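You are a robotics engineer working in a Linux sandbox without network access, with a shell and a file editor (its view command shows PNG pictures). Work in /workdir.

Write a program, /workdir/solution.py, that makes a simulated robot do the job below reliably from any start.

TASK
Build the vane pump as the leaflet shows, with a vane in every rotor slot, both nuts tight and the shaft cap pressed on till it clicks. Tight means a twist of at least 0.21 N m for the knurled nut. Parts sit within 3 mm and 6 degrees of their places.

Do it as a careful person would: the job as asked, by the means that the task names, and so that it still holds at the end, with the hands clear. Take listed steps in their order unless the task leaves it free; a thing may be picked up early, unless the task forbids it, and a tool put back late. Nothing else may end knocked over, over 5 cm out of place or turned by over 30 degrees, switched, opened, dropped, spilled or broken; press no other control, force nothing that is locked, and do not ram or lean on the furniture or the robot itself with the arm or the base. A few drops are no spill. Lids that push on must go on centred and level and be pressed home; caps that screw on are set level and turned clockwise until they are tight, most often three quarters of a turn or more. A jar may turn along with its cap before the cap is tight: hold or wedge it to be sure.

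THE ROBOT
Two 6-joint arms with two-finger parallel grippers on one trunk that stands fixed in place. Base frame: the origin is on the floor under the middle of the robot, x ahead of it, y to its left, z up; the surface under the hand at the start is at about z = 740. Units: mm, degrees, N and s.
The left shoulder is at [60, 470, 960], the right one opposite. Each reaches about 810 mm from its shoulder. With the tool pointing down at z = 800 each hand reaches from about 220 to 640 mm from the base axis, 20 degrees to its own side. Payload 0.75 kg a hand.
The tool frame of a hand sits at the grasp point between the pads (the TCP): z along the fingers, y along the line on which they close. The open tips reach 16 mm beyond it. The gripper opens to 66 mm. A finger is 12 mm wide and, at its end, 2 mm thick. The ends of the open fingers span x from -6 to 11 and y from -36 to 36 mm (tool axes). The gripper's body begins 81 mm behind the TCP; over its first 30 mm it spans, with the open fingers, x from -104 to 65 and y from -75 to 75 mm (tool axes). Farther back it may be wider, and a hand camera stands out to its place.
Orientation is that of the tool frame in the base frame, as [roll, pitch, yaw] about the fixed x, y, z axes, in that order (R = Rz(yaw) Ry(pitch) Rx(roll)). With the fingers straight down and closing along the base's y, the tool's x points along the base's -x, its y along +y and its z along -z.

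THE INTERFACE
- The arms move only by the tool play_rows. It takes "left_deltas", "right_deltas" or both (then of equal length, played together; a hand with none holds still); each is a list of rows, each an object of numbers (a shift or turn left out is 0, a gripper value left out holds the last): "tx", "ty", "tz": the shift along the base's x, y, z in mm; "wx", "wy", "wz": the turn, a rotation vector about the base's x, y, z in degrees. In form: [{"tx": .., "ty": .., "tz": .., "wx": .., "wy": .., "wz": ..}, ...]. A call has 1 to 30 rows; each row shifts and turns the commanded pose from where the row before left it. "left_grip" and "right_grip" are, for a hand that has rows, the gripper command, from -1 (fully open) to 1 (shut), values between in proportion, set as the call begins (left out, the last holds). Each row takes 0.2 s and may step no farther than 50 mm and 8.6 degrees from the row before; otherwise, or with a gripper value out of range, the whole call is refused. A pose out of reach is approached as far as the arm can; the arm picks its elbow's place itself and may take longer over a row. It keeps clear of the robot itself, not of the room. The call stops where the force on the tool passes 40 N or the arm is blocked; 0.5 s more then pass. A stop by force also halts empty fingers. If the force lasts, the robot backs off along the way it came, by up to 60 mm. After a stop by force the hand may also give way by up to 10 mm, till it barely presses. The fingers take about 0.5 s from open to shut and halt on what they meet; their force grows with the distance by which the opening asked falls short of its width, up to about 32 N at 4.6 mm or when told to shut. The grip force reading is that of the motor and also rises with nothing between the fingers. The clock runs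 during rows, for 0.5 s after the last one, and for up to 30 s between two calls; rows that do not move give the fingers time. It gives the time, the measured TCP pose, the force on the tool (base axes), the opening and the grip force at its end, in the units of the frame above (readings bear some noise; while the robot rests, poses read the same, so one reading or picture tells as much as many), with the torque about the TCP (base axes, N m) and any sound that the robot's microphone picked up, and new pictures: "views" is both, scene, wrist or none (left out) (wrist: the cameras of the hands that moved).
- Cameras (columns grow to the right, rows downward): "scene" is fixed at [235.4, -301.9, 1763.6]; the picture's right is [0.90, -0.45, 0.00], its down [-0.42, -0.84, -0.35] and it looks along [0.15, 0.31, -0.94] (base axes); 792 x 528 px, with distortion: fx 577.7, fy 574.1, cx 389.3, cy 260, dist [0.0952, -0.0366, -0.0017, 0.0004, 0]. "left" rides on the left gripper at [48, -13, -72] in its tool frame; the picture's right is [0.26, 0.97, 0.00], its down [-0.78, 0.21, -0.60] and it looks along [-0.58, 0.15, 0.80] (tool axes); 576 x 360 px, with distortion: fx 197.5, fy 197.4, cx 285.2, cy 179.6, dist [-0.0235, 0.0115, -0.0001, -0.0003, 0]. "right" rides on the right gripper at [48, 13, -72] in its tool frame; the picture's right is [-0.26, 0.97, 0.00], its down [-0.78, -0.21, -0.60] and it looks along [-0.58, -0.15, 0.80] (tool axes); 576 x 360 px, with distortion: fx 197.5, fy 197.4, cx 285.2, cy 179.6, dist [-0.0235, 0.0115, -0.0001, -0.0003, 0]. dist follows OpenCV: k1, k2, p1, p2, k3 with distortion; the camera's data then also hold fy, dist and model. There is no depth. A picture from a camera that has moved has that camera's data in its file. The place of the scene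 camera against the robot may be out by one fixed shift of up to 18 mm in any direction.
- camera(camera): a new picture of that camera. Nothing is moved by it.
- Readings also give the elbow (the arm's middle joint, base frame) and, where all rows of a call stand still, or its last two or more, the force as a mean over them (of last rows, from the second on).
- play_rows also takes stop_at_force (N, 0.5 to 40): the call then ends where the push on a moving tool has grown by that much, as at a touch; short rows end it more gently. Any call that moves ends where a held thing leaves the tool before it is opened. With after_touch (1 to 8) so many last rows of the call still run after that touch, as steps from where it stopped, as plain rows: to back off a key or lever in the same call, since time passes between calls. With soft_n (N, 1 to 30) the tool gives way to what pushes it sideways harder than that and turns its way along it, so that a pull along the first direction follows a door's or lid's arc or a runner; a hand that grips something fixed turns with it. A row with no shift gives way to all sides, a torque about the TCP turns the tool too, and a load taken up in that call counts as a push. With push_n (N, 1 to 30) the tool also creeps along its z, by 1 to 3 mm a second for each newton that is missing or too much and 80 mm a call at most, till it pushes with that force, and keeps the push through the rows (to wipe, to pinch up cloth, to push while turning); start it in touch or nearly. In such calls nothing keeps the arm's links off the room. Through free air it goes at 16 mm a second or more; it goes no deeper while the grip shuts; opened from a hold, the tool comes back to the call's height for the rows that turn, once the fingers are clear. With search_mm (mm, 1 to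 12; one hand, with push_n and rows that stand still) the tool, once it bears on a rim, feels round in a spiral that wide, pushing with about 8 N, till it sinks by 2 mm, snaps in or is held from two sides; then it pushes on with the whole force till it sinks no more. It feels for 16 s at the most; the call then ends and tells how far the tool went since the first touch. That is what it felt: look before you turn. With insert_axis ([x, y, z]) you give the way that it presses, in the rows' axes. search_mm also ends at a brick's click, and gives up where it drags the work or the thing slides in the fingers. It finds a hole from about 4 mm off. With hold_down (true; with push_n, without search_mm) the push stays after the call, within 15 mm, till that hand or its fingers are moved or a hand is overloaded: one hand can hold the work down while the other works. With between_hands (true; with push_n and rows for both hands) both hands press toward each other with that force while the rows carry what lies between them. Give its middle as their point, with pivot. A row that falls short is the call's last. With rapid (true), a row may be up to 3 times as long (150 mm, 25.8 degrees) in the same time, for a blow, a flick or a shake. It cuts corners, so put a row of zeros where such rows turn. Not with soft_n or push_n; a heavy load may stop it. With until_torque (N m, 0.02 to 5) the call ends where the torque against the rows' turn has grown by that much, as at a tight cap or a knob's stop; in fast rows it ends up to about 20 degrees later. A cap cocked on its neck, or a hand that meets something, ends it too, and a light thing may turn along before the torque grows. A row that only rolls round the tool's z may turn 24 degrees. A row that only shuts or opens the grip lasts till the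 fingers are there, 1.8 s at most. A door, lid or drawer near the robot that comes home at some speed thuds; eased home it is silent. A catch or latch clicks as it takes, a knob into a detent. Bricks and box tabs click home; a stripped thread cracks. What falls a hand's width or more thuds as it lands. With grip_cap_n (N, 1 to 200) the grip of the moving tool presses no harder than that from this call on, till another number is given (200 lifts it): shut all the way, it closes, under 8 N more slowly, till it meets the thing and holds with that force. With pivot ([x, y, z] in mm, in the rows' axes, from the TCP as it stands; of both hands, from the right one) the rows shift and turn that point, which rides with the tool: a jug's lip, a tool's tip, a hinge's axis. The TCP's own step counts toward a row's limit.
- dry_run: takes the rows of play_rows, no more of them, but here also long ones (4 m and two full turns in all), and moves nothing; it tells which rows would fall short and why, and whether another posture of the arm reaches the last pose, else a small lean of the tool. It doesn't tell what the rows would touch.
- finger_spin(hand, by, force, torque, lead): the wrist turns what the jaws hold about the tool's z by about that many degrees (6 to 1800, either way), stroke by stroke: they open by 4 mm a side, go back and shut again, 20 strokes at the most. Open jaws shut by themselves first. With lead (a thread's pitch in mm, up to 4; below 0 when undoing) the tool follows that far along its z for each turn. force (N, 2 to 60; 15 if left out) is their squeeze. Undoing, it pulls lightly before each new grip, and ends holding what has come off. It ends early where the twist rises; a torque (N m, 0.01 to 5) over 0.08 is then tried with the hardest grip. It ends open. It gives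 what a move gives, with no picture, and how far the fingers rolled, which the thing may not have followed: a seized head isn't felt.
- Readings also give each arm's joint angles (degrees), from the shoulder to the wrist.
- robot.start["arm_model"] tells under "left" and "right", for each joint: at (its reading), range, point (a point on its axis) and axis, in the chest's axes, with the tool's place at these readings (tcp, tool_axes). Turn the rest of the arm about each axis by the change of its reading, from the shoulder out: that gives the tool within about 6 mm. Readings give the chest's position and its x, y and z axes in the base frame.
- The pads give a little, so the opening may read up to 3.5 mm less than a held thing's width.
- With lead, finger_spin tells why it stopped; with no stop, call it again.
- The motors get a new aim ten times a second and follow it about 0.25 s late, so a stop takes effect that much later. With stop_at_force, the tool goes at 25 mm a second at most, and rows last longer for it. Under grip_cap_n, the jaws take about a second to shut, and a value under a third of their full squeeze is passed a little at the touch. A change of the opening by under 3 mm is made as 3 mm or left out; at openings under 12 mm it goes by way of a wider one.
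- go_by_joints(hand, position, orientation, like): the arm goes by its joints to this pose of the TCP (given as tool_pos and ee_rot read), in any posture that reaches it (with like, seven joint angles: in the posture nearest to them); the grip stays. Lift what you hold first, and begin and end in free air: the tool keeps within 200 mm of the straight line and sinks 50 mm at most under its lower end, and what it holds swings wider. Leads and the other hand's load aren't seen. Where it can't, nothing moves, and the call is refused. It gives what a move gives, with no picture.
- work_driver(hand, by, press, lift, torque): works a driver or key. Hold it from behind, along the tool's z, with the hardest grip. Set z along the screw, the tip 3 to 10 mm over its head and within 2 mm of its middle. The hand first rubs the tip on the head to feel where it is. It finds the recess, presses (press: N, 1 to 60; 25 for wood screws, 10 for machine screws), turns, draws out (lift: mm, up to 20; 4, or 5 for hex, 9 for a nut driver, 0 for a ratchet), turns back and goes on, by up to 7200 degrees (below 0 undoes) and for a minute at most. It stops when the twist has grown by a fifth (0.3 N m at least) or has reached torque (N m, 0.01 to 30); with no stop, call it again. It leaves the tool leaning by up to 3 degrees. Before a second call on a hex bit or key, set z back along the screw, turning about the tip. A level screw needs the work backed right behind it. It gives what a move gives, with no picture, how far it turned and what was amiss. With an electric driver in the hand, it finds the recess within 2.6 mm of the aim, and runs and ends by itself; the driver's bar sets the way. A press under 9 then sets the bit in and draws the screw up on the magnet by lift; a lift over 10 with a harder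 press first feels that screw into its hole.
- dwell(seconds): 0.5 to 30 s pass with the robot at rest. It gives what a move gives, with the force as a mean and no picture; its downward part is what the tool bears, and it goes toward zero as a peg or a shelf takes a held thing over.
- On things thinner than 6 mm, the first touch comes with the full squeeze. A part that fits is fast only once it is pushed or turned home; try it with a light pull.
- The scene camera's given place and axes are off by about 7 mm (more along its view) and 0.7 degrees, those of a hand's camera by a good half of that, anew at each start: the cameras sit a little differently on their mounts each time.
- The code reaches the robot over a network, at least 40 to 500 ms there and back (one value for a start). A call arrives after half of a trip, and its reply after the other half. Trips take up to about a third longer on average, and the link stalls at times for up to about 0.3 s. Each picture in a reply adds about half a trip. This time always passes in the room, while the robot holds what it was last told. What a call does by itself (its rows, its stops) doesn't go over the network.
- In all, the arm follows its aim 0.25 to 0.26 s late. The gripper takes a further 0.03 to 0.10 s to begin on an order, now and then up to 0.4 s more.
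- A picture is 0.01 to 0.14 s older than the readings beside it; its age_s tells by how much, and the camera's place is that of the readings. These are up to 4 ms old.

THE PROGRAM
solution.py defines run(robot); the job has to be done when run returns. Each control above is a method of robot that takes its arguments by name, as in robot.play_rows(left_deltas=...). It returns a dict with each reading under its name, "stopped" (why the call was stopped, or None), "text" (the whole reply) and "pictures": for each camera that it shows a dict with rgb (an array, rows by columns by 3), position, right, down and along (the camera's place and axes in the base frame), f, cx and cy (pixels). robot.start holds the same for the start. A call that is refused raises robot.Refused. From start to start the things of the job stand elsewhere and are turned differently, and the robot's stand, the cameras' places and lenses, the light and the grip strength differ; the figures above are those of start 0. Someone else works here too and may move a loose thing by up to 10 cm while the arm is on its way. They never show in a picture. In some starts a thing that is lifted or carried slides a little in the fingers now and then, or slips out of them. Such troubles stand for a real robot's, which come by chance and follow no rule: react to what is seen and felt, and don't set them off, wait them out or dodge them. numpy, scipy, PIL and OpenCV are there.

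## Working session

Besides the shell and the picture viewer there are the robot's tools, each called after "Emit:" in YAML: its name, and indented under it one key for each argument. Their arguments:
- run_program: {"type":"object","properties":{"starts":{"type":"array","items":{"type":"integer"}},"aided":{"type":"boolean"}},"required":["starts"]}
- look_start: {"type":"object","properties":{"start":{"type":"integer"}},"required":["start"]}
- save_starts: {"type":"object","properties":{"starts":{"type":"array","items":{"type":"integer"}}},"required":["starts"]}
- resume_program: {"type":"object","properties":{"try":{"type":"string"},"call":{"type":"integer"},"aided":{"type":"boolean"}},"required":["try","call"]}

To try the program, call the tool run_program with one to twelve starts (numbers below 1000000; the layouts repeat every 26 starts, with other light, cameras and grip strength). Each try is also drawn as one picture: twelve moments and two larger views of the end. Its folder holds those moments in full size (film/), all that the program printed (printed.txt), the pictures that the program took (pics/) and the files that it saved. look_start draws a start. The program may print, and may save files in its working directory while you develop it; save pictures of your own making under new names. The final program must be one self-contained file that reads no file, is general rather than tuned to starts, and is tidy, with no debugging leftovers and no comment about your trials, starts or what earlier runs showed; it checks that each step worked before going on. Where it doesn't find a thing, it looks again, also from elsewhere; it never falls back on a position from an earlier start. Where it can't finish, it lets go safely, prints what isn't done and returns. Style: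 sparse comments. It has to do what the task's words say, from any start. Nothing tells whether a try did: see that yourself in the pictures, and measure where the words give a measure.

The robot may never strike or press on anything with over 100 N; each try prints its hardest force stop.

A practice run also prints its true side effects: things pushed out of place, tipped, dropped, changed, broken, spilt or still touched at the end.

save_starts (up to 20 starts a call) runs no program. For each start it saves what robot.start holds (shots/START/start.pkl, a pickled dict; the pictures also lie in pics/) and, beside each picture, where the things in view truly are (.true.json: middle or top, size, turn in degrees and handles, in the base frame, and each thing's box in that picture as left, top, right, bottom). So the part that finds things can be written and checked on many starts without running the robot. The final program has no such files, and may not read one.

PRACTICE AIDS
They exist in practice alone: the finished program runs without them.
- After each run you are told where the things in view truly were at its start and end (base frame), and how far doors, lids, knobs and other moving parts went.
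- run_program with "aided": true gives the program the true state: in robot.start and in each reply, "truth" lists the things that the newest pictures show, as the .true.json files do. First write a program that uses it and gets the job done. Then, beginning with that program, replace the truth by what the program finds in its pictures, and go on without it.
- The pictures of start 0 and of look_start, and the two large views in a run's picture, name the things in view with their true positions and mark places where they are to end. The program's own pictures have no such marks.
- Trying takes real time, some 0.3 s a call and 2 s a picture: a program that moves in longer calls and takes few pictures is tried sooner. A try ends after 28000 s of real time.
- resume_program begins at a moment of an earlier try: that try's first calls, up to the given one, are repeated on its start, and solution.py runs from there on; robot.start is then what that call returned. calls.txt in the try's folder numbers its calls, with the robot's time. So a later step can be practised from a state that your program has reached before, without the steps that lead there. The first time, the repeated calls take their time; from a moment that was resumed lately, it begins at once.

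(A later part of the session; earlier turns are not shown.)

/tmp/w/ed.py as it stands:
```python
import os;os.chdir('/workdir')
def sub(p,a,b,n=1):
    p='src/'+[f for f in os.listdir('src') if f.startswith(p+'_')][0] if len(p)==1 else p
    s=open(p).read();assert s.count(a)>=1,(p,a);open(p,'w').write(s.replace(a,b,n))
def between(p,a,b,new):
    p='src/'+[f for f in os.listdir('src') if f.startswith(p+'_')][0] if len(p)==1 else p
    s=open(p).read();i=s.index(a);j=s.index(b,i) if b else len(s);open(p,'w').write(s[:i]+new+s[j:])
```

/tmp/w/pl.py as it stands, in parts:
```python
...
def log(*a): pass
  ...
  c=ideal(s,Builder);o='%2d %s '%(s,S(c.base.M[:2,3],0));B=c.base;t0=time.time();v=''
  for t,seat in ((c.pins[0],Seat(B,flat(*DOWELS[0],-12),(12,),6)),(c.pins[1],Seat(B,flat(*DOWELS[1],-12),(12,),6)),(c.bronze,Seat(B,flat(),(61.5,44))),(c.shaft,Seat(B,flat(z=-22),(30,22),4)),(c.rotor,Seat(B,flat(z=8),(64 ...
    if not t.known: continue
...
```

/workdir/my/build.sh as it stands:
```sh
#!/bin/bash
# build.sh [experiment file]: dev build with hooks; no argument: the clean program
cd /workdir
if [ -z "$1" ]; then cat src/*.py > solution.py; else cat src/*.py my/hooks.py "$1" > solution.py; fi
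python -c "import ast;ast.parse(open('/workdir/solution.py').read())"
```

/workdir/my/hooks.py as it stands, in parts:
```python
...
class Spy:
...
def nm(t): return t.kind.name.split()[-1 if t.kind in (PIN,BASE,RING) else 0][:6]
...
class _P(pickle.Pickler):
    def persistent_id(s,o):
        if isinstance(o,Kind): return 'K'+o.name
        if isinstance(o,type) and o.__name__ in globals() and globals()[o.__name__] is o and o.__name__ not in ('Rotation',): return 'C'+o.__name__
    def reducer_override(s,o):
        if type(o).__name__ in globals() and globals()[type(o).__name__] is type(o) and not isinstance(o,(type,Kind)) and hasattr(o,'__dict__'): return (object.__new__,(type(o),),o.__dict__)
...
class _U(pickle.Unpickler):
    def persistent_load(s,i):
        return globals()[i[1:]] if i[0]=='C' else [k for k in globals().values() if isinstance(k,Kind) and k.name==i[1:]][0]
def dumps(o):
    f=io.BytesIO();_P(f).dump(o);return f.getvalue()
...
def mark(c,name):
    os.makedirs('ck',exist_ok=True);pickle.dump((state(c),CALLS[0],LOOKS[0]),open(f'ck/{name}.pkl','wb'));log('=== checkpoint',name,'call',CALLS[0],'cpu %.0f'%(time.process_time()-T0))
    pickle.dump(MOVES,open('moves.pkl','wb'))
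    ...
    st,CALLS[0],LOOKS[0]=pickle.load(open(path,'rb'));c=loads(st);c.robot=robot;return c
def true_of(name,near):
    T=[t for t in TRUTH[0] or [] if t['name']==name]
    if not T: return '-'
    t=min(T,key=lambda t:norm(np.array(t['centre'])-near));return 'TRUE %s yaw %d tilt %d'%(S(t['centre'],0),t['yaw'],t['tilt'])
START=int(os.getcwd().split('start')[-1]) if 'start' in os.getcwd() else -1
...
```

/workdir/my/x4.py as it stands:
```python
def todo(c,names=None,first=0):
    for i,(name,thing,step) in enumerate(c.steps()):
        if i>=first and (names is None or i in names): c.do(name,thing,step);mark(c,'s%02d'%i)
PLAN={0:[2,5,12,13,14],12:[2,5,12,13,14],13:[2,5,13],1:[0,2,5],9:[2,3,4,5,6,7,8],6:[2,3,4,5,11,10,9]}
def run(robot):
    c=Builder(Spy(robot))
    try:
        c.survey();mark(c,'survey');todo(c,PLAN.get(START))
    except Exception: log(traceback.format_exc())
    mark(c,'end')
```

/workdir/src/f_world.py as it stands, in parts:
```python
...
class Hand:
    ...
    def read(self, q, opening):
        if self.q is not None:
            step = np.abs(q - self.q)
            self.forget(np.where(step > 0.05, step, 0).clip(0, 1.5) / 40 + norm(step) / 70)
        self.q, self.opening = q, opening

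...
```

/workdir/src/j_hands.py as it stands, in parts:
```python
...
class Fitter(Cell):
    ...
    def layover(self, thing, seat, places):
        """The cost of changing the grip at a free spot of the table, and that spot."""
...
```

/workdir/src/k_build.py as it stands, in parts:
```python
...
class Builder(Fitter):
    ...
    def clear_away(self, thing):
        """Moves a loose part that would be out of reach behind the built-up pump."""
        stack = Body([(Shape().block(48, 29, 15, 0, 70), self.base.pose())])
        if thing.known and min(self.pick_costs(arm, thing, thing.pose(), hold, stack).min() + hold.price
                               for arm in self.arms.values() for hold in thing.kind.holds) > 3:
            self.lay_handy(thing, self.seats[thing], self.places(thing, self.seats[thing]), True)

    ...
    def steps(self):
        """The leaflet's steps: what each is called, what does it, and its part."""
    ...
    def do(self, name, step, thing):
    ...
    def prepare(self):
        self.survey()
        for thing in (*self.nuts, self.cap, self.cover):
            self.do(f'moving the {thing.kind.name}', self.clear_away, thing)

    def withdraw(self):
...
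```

```bash
cd /workdir; python - <<'E'
exec(open('/tmp/w/ed.py').read())
open('my/x4.py','w').write('''def todo(c,names=None,first=0):
    for i,(name,step,thing) in enumerate(c.steps()):
        if i>=first and (names is None or i in names):
            try: c.do(name,step,thing)
            except Exception:
                log('FAILED',name,traceback.format_exc())
                try: c.withdraw()
                except Exception: log(traceback.format_exc())
            mark(c,'s%02d'%i)
PLAN={}
def run(robot):
    c=Builder(Spy(robot))
    try:
        c.prepare();mark(c,'survey');todo(c,PLAN.get(START));c.withdraw()
    except Exception: log(traceback.format_exc())
    mark(c,'end')
''')
sub('my/hooks.py',"def true_of(name,near):\n","def true_of(name,near):\n    name={'vane':'pump vane','rotor':'slotted rotor','shaft':'pump shaft','nut':'knurled nut','cap':'shaft cap','cover':'pump cover','bronze plate':'bronze wear plate','steel plate':'steel port plate'}.get(name,name)\n")
sub('/tmp/w/pl.py',"  for t,seat in (","  for t in (*c.nuts,c.cap,c.cover):\n    def lh(t,seat,pl,a):\n      global o;d,spot=c.layover(t,seat,pl);o+='AWAY %s %.1f | '%(nm(t),d)\n      if spot: t.M=spot.M\n    c.lay_handy=lh;c.clear_away(t)\n  for t,seat in (")
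sub('my/hooks.py',"        if isinstance(o,Kind): return 'K'+o.name\n","        if isinstance(o,Kind): return 'K'+o.name\n        if isinstance(o,Hold): return [('H',k.name,k.holds.index(o)) for k in globals().values() if isinstance(k,Kind) and o in k.holds][0]\n")
sub('my/hooks.py',"    def persistent_load(s,i):\n","    def persistent_load(s,i):\n        if i[0]=='H': return s.persistent_load('K'+i[1]).holds[i[2]]\n")
E
cd /tmp/w; python pl.py 0 1 3 5 6 8 9  11 13 14 2 > a.txt 2>&1 & python pl.py 15 16 17 18 19 20 21 22 23 24 25 > b.txt 2>&1; wait; cat a.txt b.txt | grep -v "\]  [0-9]*s"; cd /workdir; my/build.sh my/x4.py
```

```text
 3 [481 -9] co inf (1.5) |  9s  
13 [481 49] ri inf (1.8) |  10s  
14 [530 100] pi inf (inf) | ro 2.4 (0.1) |  13s  
20 [476 -110] co 2.0 (0.1) |  16s  
21 [530 0] ri 1.4 (1.6) |  11s  
23 [481 1] AWAY nut 2.3 |  15s  
25 [483 -56] ri 1.9 (0.9) |  10s  
```

Emit:
run_program:
  starts: [26,28,30,39,40,49]
  aided: true

```text
start 26: the program ran to its end; ended at 2275 s after 1037 calls; force stops 0; side effects: none; picture: runs/024_start26/film.png
truly, at the start (base frame, mm): bronze wear plate middle [473.0, 201.0, 762.0], turned -84.0 degrees; cam ring middle [378.0, 190.0, 756.0], turned 20.0 degrees; steel port plate middle [576.0, 212.0, 762.0], turned -84.0 degrees; pump cover middle [380.0, 310.0, 755.0], turned 52.0 degrees; dowel pin middle [640.0, -207.0, 778.0], turned -101.0 degrees; dowel pin middle [632.0, -246.0, 778.0], turned -101.0 degrees; pump shaft middle [623.0, -295.0, 791.0], turned -101.0 degrees; slotted rotor middle [604.0, -363.0, 777.0], turned -101.0 degrees; pump vane middle [559.0, -192.0, 770.0], turned -11.0 degrees; pump vane middle [553.0, -227.0, 770.0], turned -11.0 degrees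; pump vane middle [546.0, -262.0, 770.0], turned -11.0 degrees; pump vane middle [539.0, -298.0, 770.0], turned -11.0 degrees; pump vane middle [532.0, -333.0, 770.0], turned -11.0 degrees; pump vane middle [525.0, -368.0, 770.0], turned -11.0 degrees; knurled nut middle [455.0, -332.0, 751.0], turned -14.0 degrees; knurled nut middle [432.0, -153.0, 751.0], turned -11.0 degrees
truly, at the end (base frame, mm): bronze wear plate middle [480.0, 0.0, 806.0], turned -90.0 degrees; cam ring middle [480.0, 0.0, 821.0], turned -90.0 degrees; steel port plate middle [480.0, 0.0, 836.0], turned -91.0 degrees; pump cover middle [480.0, 0.0, 849.0], turned 90.0 degrees; pump shaft middle [480.0, 0.0, 827.0], turned -90.0 degrees; pump vane middle [553.0, -227.0, 770.0], turned -11.0 degrees; knurled nut middle [467.0, 35.0, 865.0], turned -47.0 degrees; knurled nut middle [493.0, -35.0, 865.0], turned -18.0 degrees; shaft cap middle [480.0, 1.0, 873.0], turned -54.0 degrees; ribbed board middle [518.0, 271.0, 749.0], turned -84.0 degrees; pump parts holder middle [584.0, -288.0, 753.0], turned -101.0 degrees

start 28: the program ran to its end; ended at 3285 s after 1634 calls; force stops 1, the hardest at 40 N; side effects: none; picture: runs/024_start28/film.png
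truly, at the start (base frame, mm): bronze wear plate middle [429.0, 317.0, 762.0], turned -81.0 degrees; cam ring middle [564.0, 521.0, 759.0], turned 153.0 degrees; steel port plate middle [532.0, 334.0, 762.0], turned -81.0 degrees; pump cover middle [331.0, 256.0, 749.0], turned -138.0 degrees; dowel pin middle [645.0, -143.0, 778.0], turned -124.0 degrees; dowel pin middle [623.0, -176.0, 778.0], turned -124.0 degrees; pump shaft middle [595.0, -218.0, 791.0], turned -124.0 degrees; slotted rotor middle [551.0, -273.0, 777.0], turned -124.0 degrees; pump vane middle [577.0, -97.0, 770.0], turned -34.0 degrees; pump vane middle [557.0, -127.0, 770.0], turned -34.0 degrees; pump vane middle [537.0, -157.0, 770.0], turned -34.0 degrees; pump vane middle [517.0, -187.0, 770.0], turned -34.0 degrees; pump vane middle [497.0, -217.0, 770.0], turned -34.0 degrees; pump vane middle [477.0, -247.0, 770.0], turned -34.0 degrees; knurled nut middle [309.0, 3.0, 751.0], turned 109.0 degrees; knurled nut middle [273.0, 69.0, 751.0], turned 62.0 degrees
truly, at the end (base frame, mm): bronze wear plate middle [480.0, 100.0, 806.0], turned -90.0 degrees; cam ring middle [284.0, 390.0, 751.0], turned 56.0 degrees; steel port plate middle [532.0, 334.0, 762.0], turned -80.0 degrees; pump cover middle [331.0, 256.0, 749.0], turned -138.0 degrees; dowel pin middle [493.0, 135.0, 818.0], turned -56.0 degrees; dowel pin middle [467.0, 65.0, 818.0], turned -125.0 degrees; pump shaft middle [480.0, 100.0, 827.0], turned -146.0 degrees; slotted rotor middle [480.0, 100.0, 821.0], turned 37.0 degrees; pump vane middle [466.0, 106.0, 821.0], turned -22.0 degrees; pump vane middle [400.0, -81.0, 751.0], turned 100.0 degrees; pump vane middle [467.0, 90.0, 821.0], turned 38.0 degrees; pump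 vane middle [517.0, -187.0, 770.0], turned -34.0 degrees; pump vane middle [316.0, -185.0, 742.0], turned 30.0 degrees; pump vane middle [283.0, -121.0, 751.0], turned 100.0 degrees; knurled nut middle [309.0, 3.0, 751.0], turned 109.0 degrees; knurled nut middle [273.0, 69.0, 751.0], turned 62.0 degrees

start 30: the program ran to its end; ended at 77 s after 40 calls; force stops 0; side effects: none; picture: runs/024_start30/film.png
truly, at the start (base frame, mm): bronze wear plate middle [516.0, 200.0, 762.0], turned -97.0 degrees; cam ring middle [407.0, 115.0, 751.0], turned 24.0 degrees; steel port plate middle [620.0, 188.0, 762.0], turned -97.0 degrees; pump cover middle [658.0, 385.0, 758.0], turned -159.0 degrees; dowel pin middle [604.0, -185.0, 778.0], turned -89.0 degrees; dowel pin middle [605.0, -225.0, 778.0], turned -89.0 degrees; pump shaft middle [605.0, -275.0, 791.0], turned -89.0 degrees; slotted rotor middle [600.0, -345.0, 777.0], turned -89.0 degrees; pump vane middle [522.0, -186.0, 770.0], turned 1.0 degrees; pump vane middle [523.0, -222.0, 770.0], turned 1.0 degrees; pump vane middle [523.0, -258.0, 770.0], turned 1.0 degrees; pump vane middle [524.0, -294.0, 770.0], turned 1.0 degrees; pump vane middle [524.0, -330.0, 770.0], turned 1.0 degrees; pump vane middle [525.0, -366.0, 770.0], turned 1.0 degrees; knurled nut middle [385.0, -79.0, 751.0], turned -137.0 degrees; knurled nut middle [509.0, 69.0, 751.0], turned 136.0 degrees
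truly, at the end (base frame, mm): bronze wear plate middle [516.0, 200.0, 762.0], turned -97.0 degrees; cam ring middle [407.0, 115.0, 751.0], turned 24.0 degrees; steel port plate middle [620.0, 188.0, 762.0], turned -97.0 degrees; pump cover middle [658.0, 385.0, 758.0], turned -159.0 degrees; dowel pin middle [604.0, -185.0, 778.0], turned -89.0 degrees; dowel pin middle [605.0, -225.0, 778.0], turned -89.0 degrees; pump shaft middle [605.0, -275.0, 791.0], turned -89.0 degrees; slotted rotor middle [600.0, -345.0, 777.0], turned -89.0 degrees; pump vane middle [522.0, -186.0, 770.0], turned 1.0 degrees; pump vane middle [523.0, -222.0, 770.0], turned 1.0 degrees; pump vane middle [523.0, -258.0, 770.0], turned 1.0 degrees; pump vane middle [524.0, -294.0, 770.0], turned 1.0 degrees; pump vane middle [524.0, -330.0, 770.0], turned 1.0 degrees; pump vane middle [525.0, -366.0, 770.0], turned 1.0 degrees; knurled nut middle [385.0, -79.0, 751.0], turned -137.0 degrees; knurled nut middle [509.0, 69.0, 751.0], turned 136.0 degrees

start 39: the program ran to its end; ended at 2536 s after 1304 calls; force stops 5, the hardest at 40 N; side effects: none; picture: runs/024_start39/film.png
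truly, at the start (base frame, mm): bronze wear plate middle [450.0, 275.0, 762.0], turned -76.0 degrees; cam ring middle [566.0, 87.0, 758.0], turned 50.0 degrees; steel port plate middle [551.0, 301.0, 762.0], turned -76.0 degrees; pump cover middle [407.0, 453.0, 761.0], turned 21.0 degrees; dowel pin middle [647.0, -139.0, 778.0], turned -95.0 degrees; dowel pin middle [643.0, -179.0, 778.0], turned -95.0 degrees; pump shaft middle [638.0, -229.0, 791.0], turned -95.0 degrees; slotted rotor middle [626.0, -298.0, 777.0], turned -95.0 degrees; pump vane middle [565.0, -132.0, 770.0], turned -5.0 degrees; pump vane middle [562.0, -167.0, 770.0], turned -5.0 degrees; pump vane middle [558.0, -203.0, 770.0], turned -5.0 degrees; pump vane middle [555.0, -239.0, 770.0], turned -5.0 degrees; pump vane middle [552.0, -275.0, 770.0], turned -5.0 degrees; pump vane middle [548.0, -311.0, 770.0], turned -5.0 degrees; knurled nut middle [377.0, -294.0, 751.0], turned 90.0 degrees; shaft cap middle [247.0, -26.0, 748.0], turned -43.0 degrees
truly, at the end (base frame, mm): bronze wear plate middle [480.0, 50.0, 806.0], turned -90.0 degrees; cam ring middle [280.0, 166.0, 751.0], turned 40.0 degrees; steel port plate middle [480.0, 50.0, 836.0], turned -90.0 degrees; pump cover middle [480.0, 50.0, 849.0], turned -90.0 degrees; pump shaft middle [480.0, 50.0, 827.0], turned -90.0 degrees; pump vane middle [558.0, -203.0, 770.0], turned -6.0 degrees; knurled nut middle [467.0, 85.0, 867.0], turned 6.0 degrees; knurled nut middle [493.0, 15.0, 864.0], turned 136.0 degrees; shaft cap middle [534.0, 22.0, 760.0], turned 125.0 degrees; ribbed board middle [484.0, 354.0, 749.0], turned -77.0 degrees; pump parts holder middle [599.0, -225.0, 753.0], turned -96.0 degrees

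start 40: the program ran to its end; ended at 2653 s after 1199 calls; force stops 0; side effects: none; picture: runs/024_start40/film.png
truly, at the start (base frame, mm): bronze wear plate middle [514.0, 236.0, 762.0], turned -86.0 degrees; cam ring middle [492.0, 431.0, 761.0], turned 63.0 degrees; steel port plate middle [618.0, 244.0, 762.0], turned -86.0 degrees; pump cover middle [648.0, 441.0, 760.0], turned -100.0 degrees; dowel pin middle [629.0, -180.0, 778.0], turned -87.0 degrees; dowel pin middle [631.0, -220.0, 778.0], turned -87.0 degrees; pump shaft middle [634.0, -270.0, 791.0], turned -87.0 degrees; slotted rotor middle [632.0, -340.0, 777.0], turned -87.0 degrees; pump vane middle [547.0, -185.0, 770.0], turned 3.0 degrees; pump vane middle [549.0, -221.0, 770.0], turned 3.0 degrees; pump vane middle [551.0, -256.0, 770.0], turned 3.0 degrees; pump vane middle [553.0, -292.0, 770.0], turned 3.0 degrees; pump vane middle [555.0, -328.0, 770.0], turned 3.0 degrees; pump vane middle [557.0, -364.0, 770.0], turned 3.0 degrees; knurled nut middle [417.0, 53.0, 751.0], turned 59.0 degrees; knurled nut middle [469.0, -274.0, 751.0], turned -148.0 degrees
truly, at the end (base frame, mm): bronze wear plate middle [530.0, 0.0, 806.0], turned -90.0 degrees; cam ring middle [530.0, 0.0, 821.0], turned -90.0 degrees; steel port plate middle [530.0, 0.0, 836.0], turned -90.0 degrees; pump cover middle [530.0, 0.0, 849.0], turned 89.0 degrees; pump shaft middle [530.0, 0.0, 827.0], turned -89.0 degrees; pump vane middle [549.0, -220.0, 770.0], turned 3.0 degrees; pump vane middle [553.0, -292.0, 770.0], turned 3.0 degrees; knurled nut middle [517.0, 35.0, 865.0], turned 86.0 degrees; knurled nut middle [543.0, -35.0, 865.0], turned -80.0 degrees; shaft cap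 middle [530.0, 0.0, 873.0], turned 80.0 degrees; ribbed board middle [561.0, 305.0, 749.0], turned -86.0 degrees; pump parts holder middle [594.0, -272.0, 753.0], turned -87.0 degrees

start 49: the program ran to its end; ended at 2181 s after 1006 calls; force stops 0; side effects: none; picture: runs/024_start49/film.png
truly, at the start (base frame, mm): bronze wear plate middle [516.0, 231.0, 762.0], turned -88.0 degrees; cam ring middle [497.0, 427.0, 761.0], turned -78.0 degrees; steel port plate middle [619.0, 235.0, 762.0], turned -88.0 degrees; pump cover middle [342.0, 180.0, 749.0], turned 13.0 degrees; dowel pin middle [448.0, -132.0, 778.0], turned -80.0 degrees; dowel pin middle [455.0, -171.0, 778.0], turned -80.0 degrees; pump shaft middle [463.0, -221.0, 791.0], turned -80.0 degrees; slotted rotor middle [470.0, -291.0, 777.0], turned -80.0 degrees; pump vane middle [367.0, -146.0, 770.0], turned 10.0 degrees; pump vane middle [373.0, -182.0, 770.0], turned 10.0 degrees; pump vane middle [380.0, -217.0, 770.0], turned 10.0 degrees; pump vane middle [386.0, -253.0, 770.0], turned 10.0 degrees; pump vane middle [392.0, -288.0, 770.0], turned 10.0 degrees; pump vane middle [398.0, -324.0, 770.0], turned 10.0 degrees; knurled nut middle [615.0, -4.0, 751.0], turned -49.0 degrees; knurled nut middle [606.0, -98.0, 751.0], turned 114.0 degrees
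truly, at the end (base frame, mm): bronze wear plate middle [480.0, 0.0, 806.0], turned -90.0 degrees; cam ring middle [480.0, 0.0, 821.0], turned 90.0 degrees; steel port plate middle [480.0, 0.0, 836.0], turned -90.0 degrees; pump cover middle [480.0, 0.0, 849.0], turned -91.0 degrees; pump vane middle [386.0, -253.0, 770.0], turned 10.0 degrees; knurled nut middle [467.0, 35.0, 865.0], turned -88.0 degrees; knurled nut middle [493.0, -35.0, 865.0], turned 148.0 degrees; shaft cap middle [480.0, 0.0, 873.0], turned 136.0 degrees; pump parts holder middle [424.0, -228.0, 753.0], turned -80.0 degrees; ribbed board middle [566.0, 298.0, 749.0], turned -88.0 degrees
```

```bash
cd /workdir; cat > my/sum.sh <<'E'
#!/bin/bash
# sum.sh run [start]: the events of a dev run
for d in /workdir/runs/$1_start${2:-*}; do echo "## $d"; grep -h "PRINT\|FAILED\|STOPPED\|TEXT\|checkpoint\|Error\|direct " $d/log.txt | sed 's/=== checkpoint //; s/ call [0-9]* cpu [0-9]*//; s/ \+/ /g' | cut -c1-${W:-110} | tr '\n' ';' | sed 's/\.[0-9] / /g'; echo; done
E
chmod +x my/sum.sh; my/sum.sh 024
```

```text
## /workdir/runs/024_start26
 43 survey; 100 s00; 172 s01; 269 s02; 344 s03; 426 s04; 542 s05; 542 direct 1 detour 0.1; 672 s06; 672 direct 1 detour 1.7; 678 PRINT fitting vane 2: the vane is not where it was; 718 direct 1 detour 1.8; 726 PRINT fitting vane 2: the vane is not where it was; 755 direct 1 detour 1.7; 771 PRINT fitting vane 2: the fingers missed the vane; 800 direct 1 detour 1.8; 807 PRINT fitting vane 2: the vane is not where it was; 836 direct 1 detour 1.8; 844 PRINT fitting vane 2: the vane is not where it was; 873 direct 1 detour 1.8; 880 PRINT fitting vane 2: the vane is not where it was; 880 FAILED fitting vane 2 Traceback (most recent call last):; 892 s07; 892 direct 5 detour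 1.4;1038 s08;1038 direct 4 detour 1.4;1160 s09;1225 s10;1324 s11;1346 s12;1436 s13;1525 s14;1878 s15;2193 s16;2255 TEXT heard: snap;2262 s17;2275 end;
## /workdir/runs/024_start28
 42 survey; 113 s00; 163 s01; 247 s02; 322 s03; 479 s04; 720 PRINT fitting the cam ring: the cam ring does not go in; 729 STOPPED play_rows stopped in row 5 (left hand): the force on the tool passed its limit at 40 N (the rea; 729 PRINT fitting the cam ring: the left hand was held up on its way; 762 direct 1 detour 2.5; 802 PRINT fitting the cam ring: the fingers missed the cam ring; 813 direct 1 detour 2.5; 851 PRINT fitting the cam ring: the fingers missed the cam ring; 859 direct 1 detour 2.5; 905 PRINT fitting the cam ring: the fingers missed the cam ring; 913 direct 1 detour 2.5; 954 PRINT fitting the cam ring: the fingers missed the cam ring; 954 FAILED fitting the cam ring Traceback (most recent call last):; 960 s05; 960 direct 1 detour 0.6;1053 s06;1053 direct 2 detour 1.6;1139 PRINT fitting vane 2: the fingers missed the vane;1196 PRINT fitting vane 2: the fingers missed the vane;1270 PRINT fitting vane 2: the fingers missed the vane;1348 PRINT fitting vane 2: the fingers missed the vane;1425 PRINT fitting vane 2: the fingers missed the vane;1498 PRINT fitting vane 2: the fingers missed the vane;1498 FAILED fitting vane 2 Traceback (most recent call last):;1504 s07;1613 s08;1613 direct 2 detour 1.4;1626 PRINT fitting vane 4: the vane is not where it was;1662 direct 2 detour 1.4;1681 PRINT fitting vane 4: the fingers missed the vane;1699 direct 2 detour 1.7;1735 PRINT fitting vane 4: the fingers missed the vane;1757 direct 2 detour 1.4;1775 PRINT fitting vane 4: the fingers missed the vane;1796 direct 2 detour 1.8;1829 PRINT fitting vane 4: the fingers missed the vane;1869 direct 2 detour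 1.4;1889 PRINT fitting vane 4: the fingers missed the vane;1889 FAILED fitting vane 4 Traceback (most recent call last):;1900 s09;1900 direct inf detour 0.8;1978 PRINT fitting vane 5: the fingers missed the vane;2113 PRINT fitting vane 5: the left hand cannot reach where it has to go;2139 PRINT fitting vane 5: the vane is not where it was;2147 PRINT fitting vane 5: the left hand was held up on its way;2220 FAILED fitting vane 5 Traceback (most recent call last):;2223 PRINT the left hand was held up on its way;2226 s10;2226 direct inf detour 0.8;2305 PRINT fitting vane 6: the fingers missed the vane;2313 PRINT fitting vane 6: the left hand was held up on its way;2358 PRINT fitting vane 6: the fingers missed the vane;2364 PRINT fitting vane 6: the left hand was held up on its way;2409 PRINT fitting vane 6: the fingers missed the vane;2414 PRINT fitting vane 6: the left hand was held up on its way;2414 FAILED fitting vane 6 Traceback (most recent call last):;2417 s11;2461 s12;2496 PRINT fitting the steel plate: the fingers missed the steel plate;2531 PRINT fitting the steel plate: the fingers missed the steel plate;2558 PRINT fitting the steel plate: the fingers missed the steel plate;2593 PRINT fitting the steel plate: the fingers missed the steel plate;2626 PRINT fitting the steel plate: the fingers missed the steel plate;2661 PRINT fitting the steel plate: the fingers missed the steel plate;2661 FAILED fitting the steel plate Traceback (most recent call last):;2665 PRINT the left hand was held up on its way;2671 s13;2707 PRINT fitting the cover: the fingers missed the cover;2729 PRINT fitting the cover: the left hand was held up on its way;2730 PRINT fitting the cover: the left hand was held up on its way;2747 PRINT fitting the cover: the left hand was held up on its way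;2786 PRINT fitting the cover: the fingers missed the cover;2816 PRINT fitting the cover: the fingers missed the cover;2816 FAILED fitting the cover Traceback (most recent call last):;2820 PRINT the left hand was held up on its way;2821 s14;2860 PRINT tightening nut 1: the fingers missed the nut;2894 PRINT tightening nut 1: the fingers missed the nut;2929 PRINT tightening nut 1: the fingers missed the nut;2964 PRINT tightening nut 1: the fingers missed the nut;3002 PRINT tightening nut 1: the fingers missed the nut;3036 PRINT tightening nut 1: the fingers missed the nut;3036 FAILED tightening nut 1 Traceback (most recent call last):;3040 PRINT the left hand was held up on its way;3041 s15;3051 PRINT tightening nut 2: the left hand was held up on its way;3061 PRINT tightening nut 2: the left hand was held up on its way;3071 PRINT tightening nut 2: the left hand was held up on its way;3081 PRINT tightening nut 2: the left hand was held up on its way;3113 PRINT tightening nut 2: the fingers missed the nut;3123 PRINT tightening nut 2: the left hand was held up on its way;3123 FAILED tightening nut 2 Traceback (most recent call last):;3127 PRINT the left hand was held up on its way;3128 s16;3134 PRINT pressing the cap on: the left hand was held up on its way;3172 PRINT pressing the cap on: the fingers missed the cap;3205 PRINT pressing the cap on: the fingers missed the cap;3215 PRINT pressing the cap on: the left hand was held up on its way;3246 PRINT pressing the cap on: the fingers missed the cap;3278 PRINT pressing the cap on: the fingers missed the cap;3278 FAILED pressing the cap on Traceback (most recent call last):;3281 PRINT the left hand was held up on its way;3282 s17;3284 PRINT the left hand was held up on its way;3285 end;
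## /workdir/runs/024_start30
 76 end;
## /workdir/runs/024_start39
 41 survey; 105 s00; 158 s01; 243 s02; 325 s03; 398 s04; 409 direct inf detour 1.9; 426 STOPPED play_rows stopped in row 7 (left hand): the force on the tool passed its limit at 40 N (the rea; 430 STOPPED play_rows stopped in row 5 (left hand): the force on the tool passed its limit at 40 N (the rea; 430 PRINT fitting the cam ring: the left hand was held up on its way; 434 STOPPED play_rows stopped in row 4 (left hand): the force on the tool passed its limit at 40 N (the rea; 434 PRINT fitting the cam ring: the left hand was held up on its way; 438 STOPPED play_rows stopped in row 5 (left hand): the force on the tool passed its limit at 40 N (the rea; 438 PRINT fitting the cam ring: the left hand was held up on its way; 447 direct inf detour 3.1; 480 PRINT fitting the cam ring: the fingers missed the cam ring; 487 direct inf detour 3.1; 517 PRINT fitting the cam ring: the fingers missed the cam ring; 524 direct inf detour 3.1; 558 STOPPED play_rows stopped in row 7 (left hand): the force on the tool passed its limit at 40 N (the rea; 558 PRINT fitting the cam ring: the left hand was held up on its way; 558 FAILED fitting the cam ring Traceback (most recent call last):; 579 s05; 579 direct 2 detour 1.9; 655 s06; 655 direct 1 detour 0.2; 782 s07; 782 direct 1 detour 1.6; 791 PRINT fitting vane 3: the vane is not where it was; 827 direct 1 detour 1.6; 844 PRINT fitting vane 3: the fingers missed the vane; 862 direct 1 detour 1.7; 869 PRINT fitting vane 3: the vane is not where it was; 899 direct 1 detour 1.6; 916 PRINT fitting vane 3: the fingers missed the vane; 946 direct 1 detour 1.6; 964 PRINT fitting vane 3: the fingers missed the vane; 994 direct 1 detour 1.6;1011 PRINT fitting vane 3: the fingers missed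 the vane;1011 FAILED fitting vane 3 Traceback (most recent call last):;1023 s08;1023 direct 5 detour 1.0;1177 PRINT fitting vane 4: the vane is not on its seat;1181 direct inf detour inf;1181 PRINT fitting vane 4: no hand can take the vane to its place;1195 direct inf detour inf;1195 PRINT fitting vane 4: no hand can take the vane to its place;1205 direct inf detour inf;1205 PRINT fitting vane 4: no hand can take the vane to its place;1216 direct inf detour inf;1216 PRINT fitting vane 4: no hand can take the vane to its place;1228 direct inf detour inf;1228 PRINT fitting vane 4: no hand can take the vane to its place;1228 FAILED fitting vane 4 Traceback (most recent call last):;1241 s09;1303 s10;1303 direct inf detour 1.3;1413 s11;1413 s12;1495 s13;1520 PRINT fitting the cover: the fingers missed the cover;1657 s14;2048 s15;2130 PRINT tightening nut 2: the fingers have lost the nut;2328 s16;2462 STOPPED play_rows stopped in row 8 (left hand): the held thing left the tool; the commanded pose is now;2462 TEXT heard: thud;2462 TEXT stopped in row 8 (left hand): the held thing left the tool; the commanded pose is now the measured;2462 PRINT pressing the cap on: the cap has slipped from the fingers;2525 FAILED pressing the cap on Traceback (most recent call last):;2534 s17;2536 end;
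## /workdir/runs/024_start40
 46 survey; 112 s00; 172 s01; 263 s02; 342 s03; 431 s04; 576 s05; 576 direct 1 detour 0.2; 708 s06; 708 direct 1 detour 1.8; 721 PRINT fitting vane 2: the vane is not where it was; 800 FAILED fitting vane 2 Traceback (most recent call last):; 810 s07; 886 s08; 930 direct 2 detour 2.1; 936 PRINT fitting vane 4: the vane is not where it was; 945 direct 2 detour 2.1; 950 PRINT fitting vane 4: the vane is not where it was; 953 direct 2 detour 2.1; 959 PRINT fitting vane 4: the vane is not where it was; 962 direct 2 detour 2.1; 968 PRINT fitting vane 4: the vane is not where it was; 971 direct 2 detour 2.1; 976 PRINT fitting vane 4: the vane is not where it was; 980 direct 2 detour 2.1; 985 PRINT fitting vane 4: the vane is not where it was; 985 FAILED fitting vane 4 Traceback (most recent call last):; 995 s09;1044 direct inf detour 2.5;1166 s10;1166 direct inf detour 1.3;1290 s11;1320 s12;1404 s13;1720 s14;2206 s15;2569 s16;2634 TEXT heard: snap;2642 s17;2652 end;
## /workdir/runs/024_start49
 42 direct inf detour 1.4; 94 survey; 153 s00; 213 s01; 307 s02; 381 s03; 458 s04; 578 s05; 646 s06; 732 s07; 795 s08; 795 direct 2 detour 2.0; 803 PRINT fitting vane 4: the vane is not where it was; 880 FAILED fitting vane 4 Traceback (most recent call last):; 889 s09; 889 direct 1 detour 0.2;1014 s10;1014 direct 5 detour 1.4;1118 s11;1118 s12;1137 PRINT fitting the steel plate: the fingers missed the steel plate;1263 s13;1294 PRINT fitting the cover: the fingers missed the cover;1380 s14;1729 s15;2050 s16;2160 TEXT heard: snap;2167 s17;2180 end;
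```

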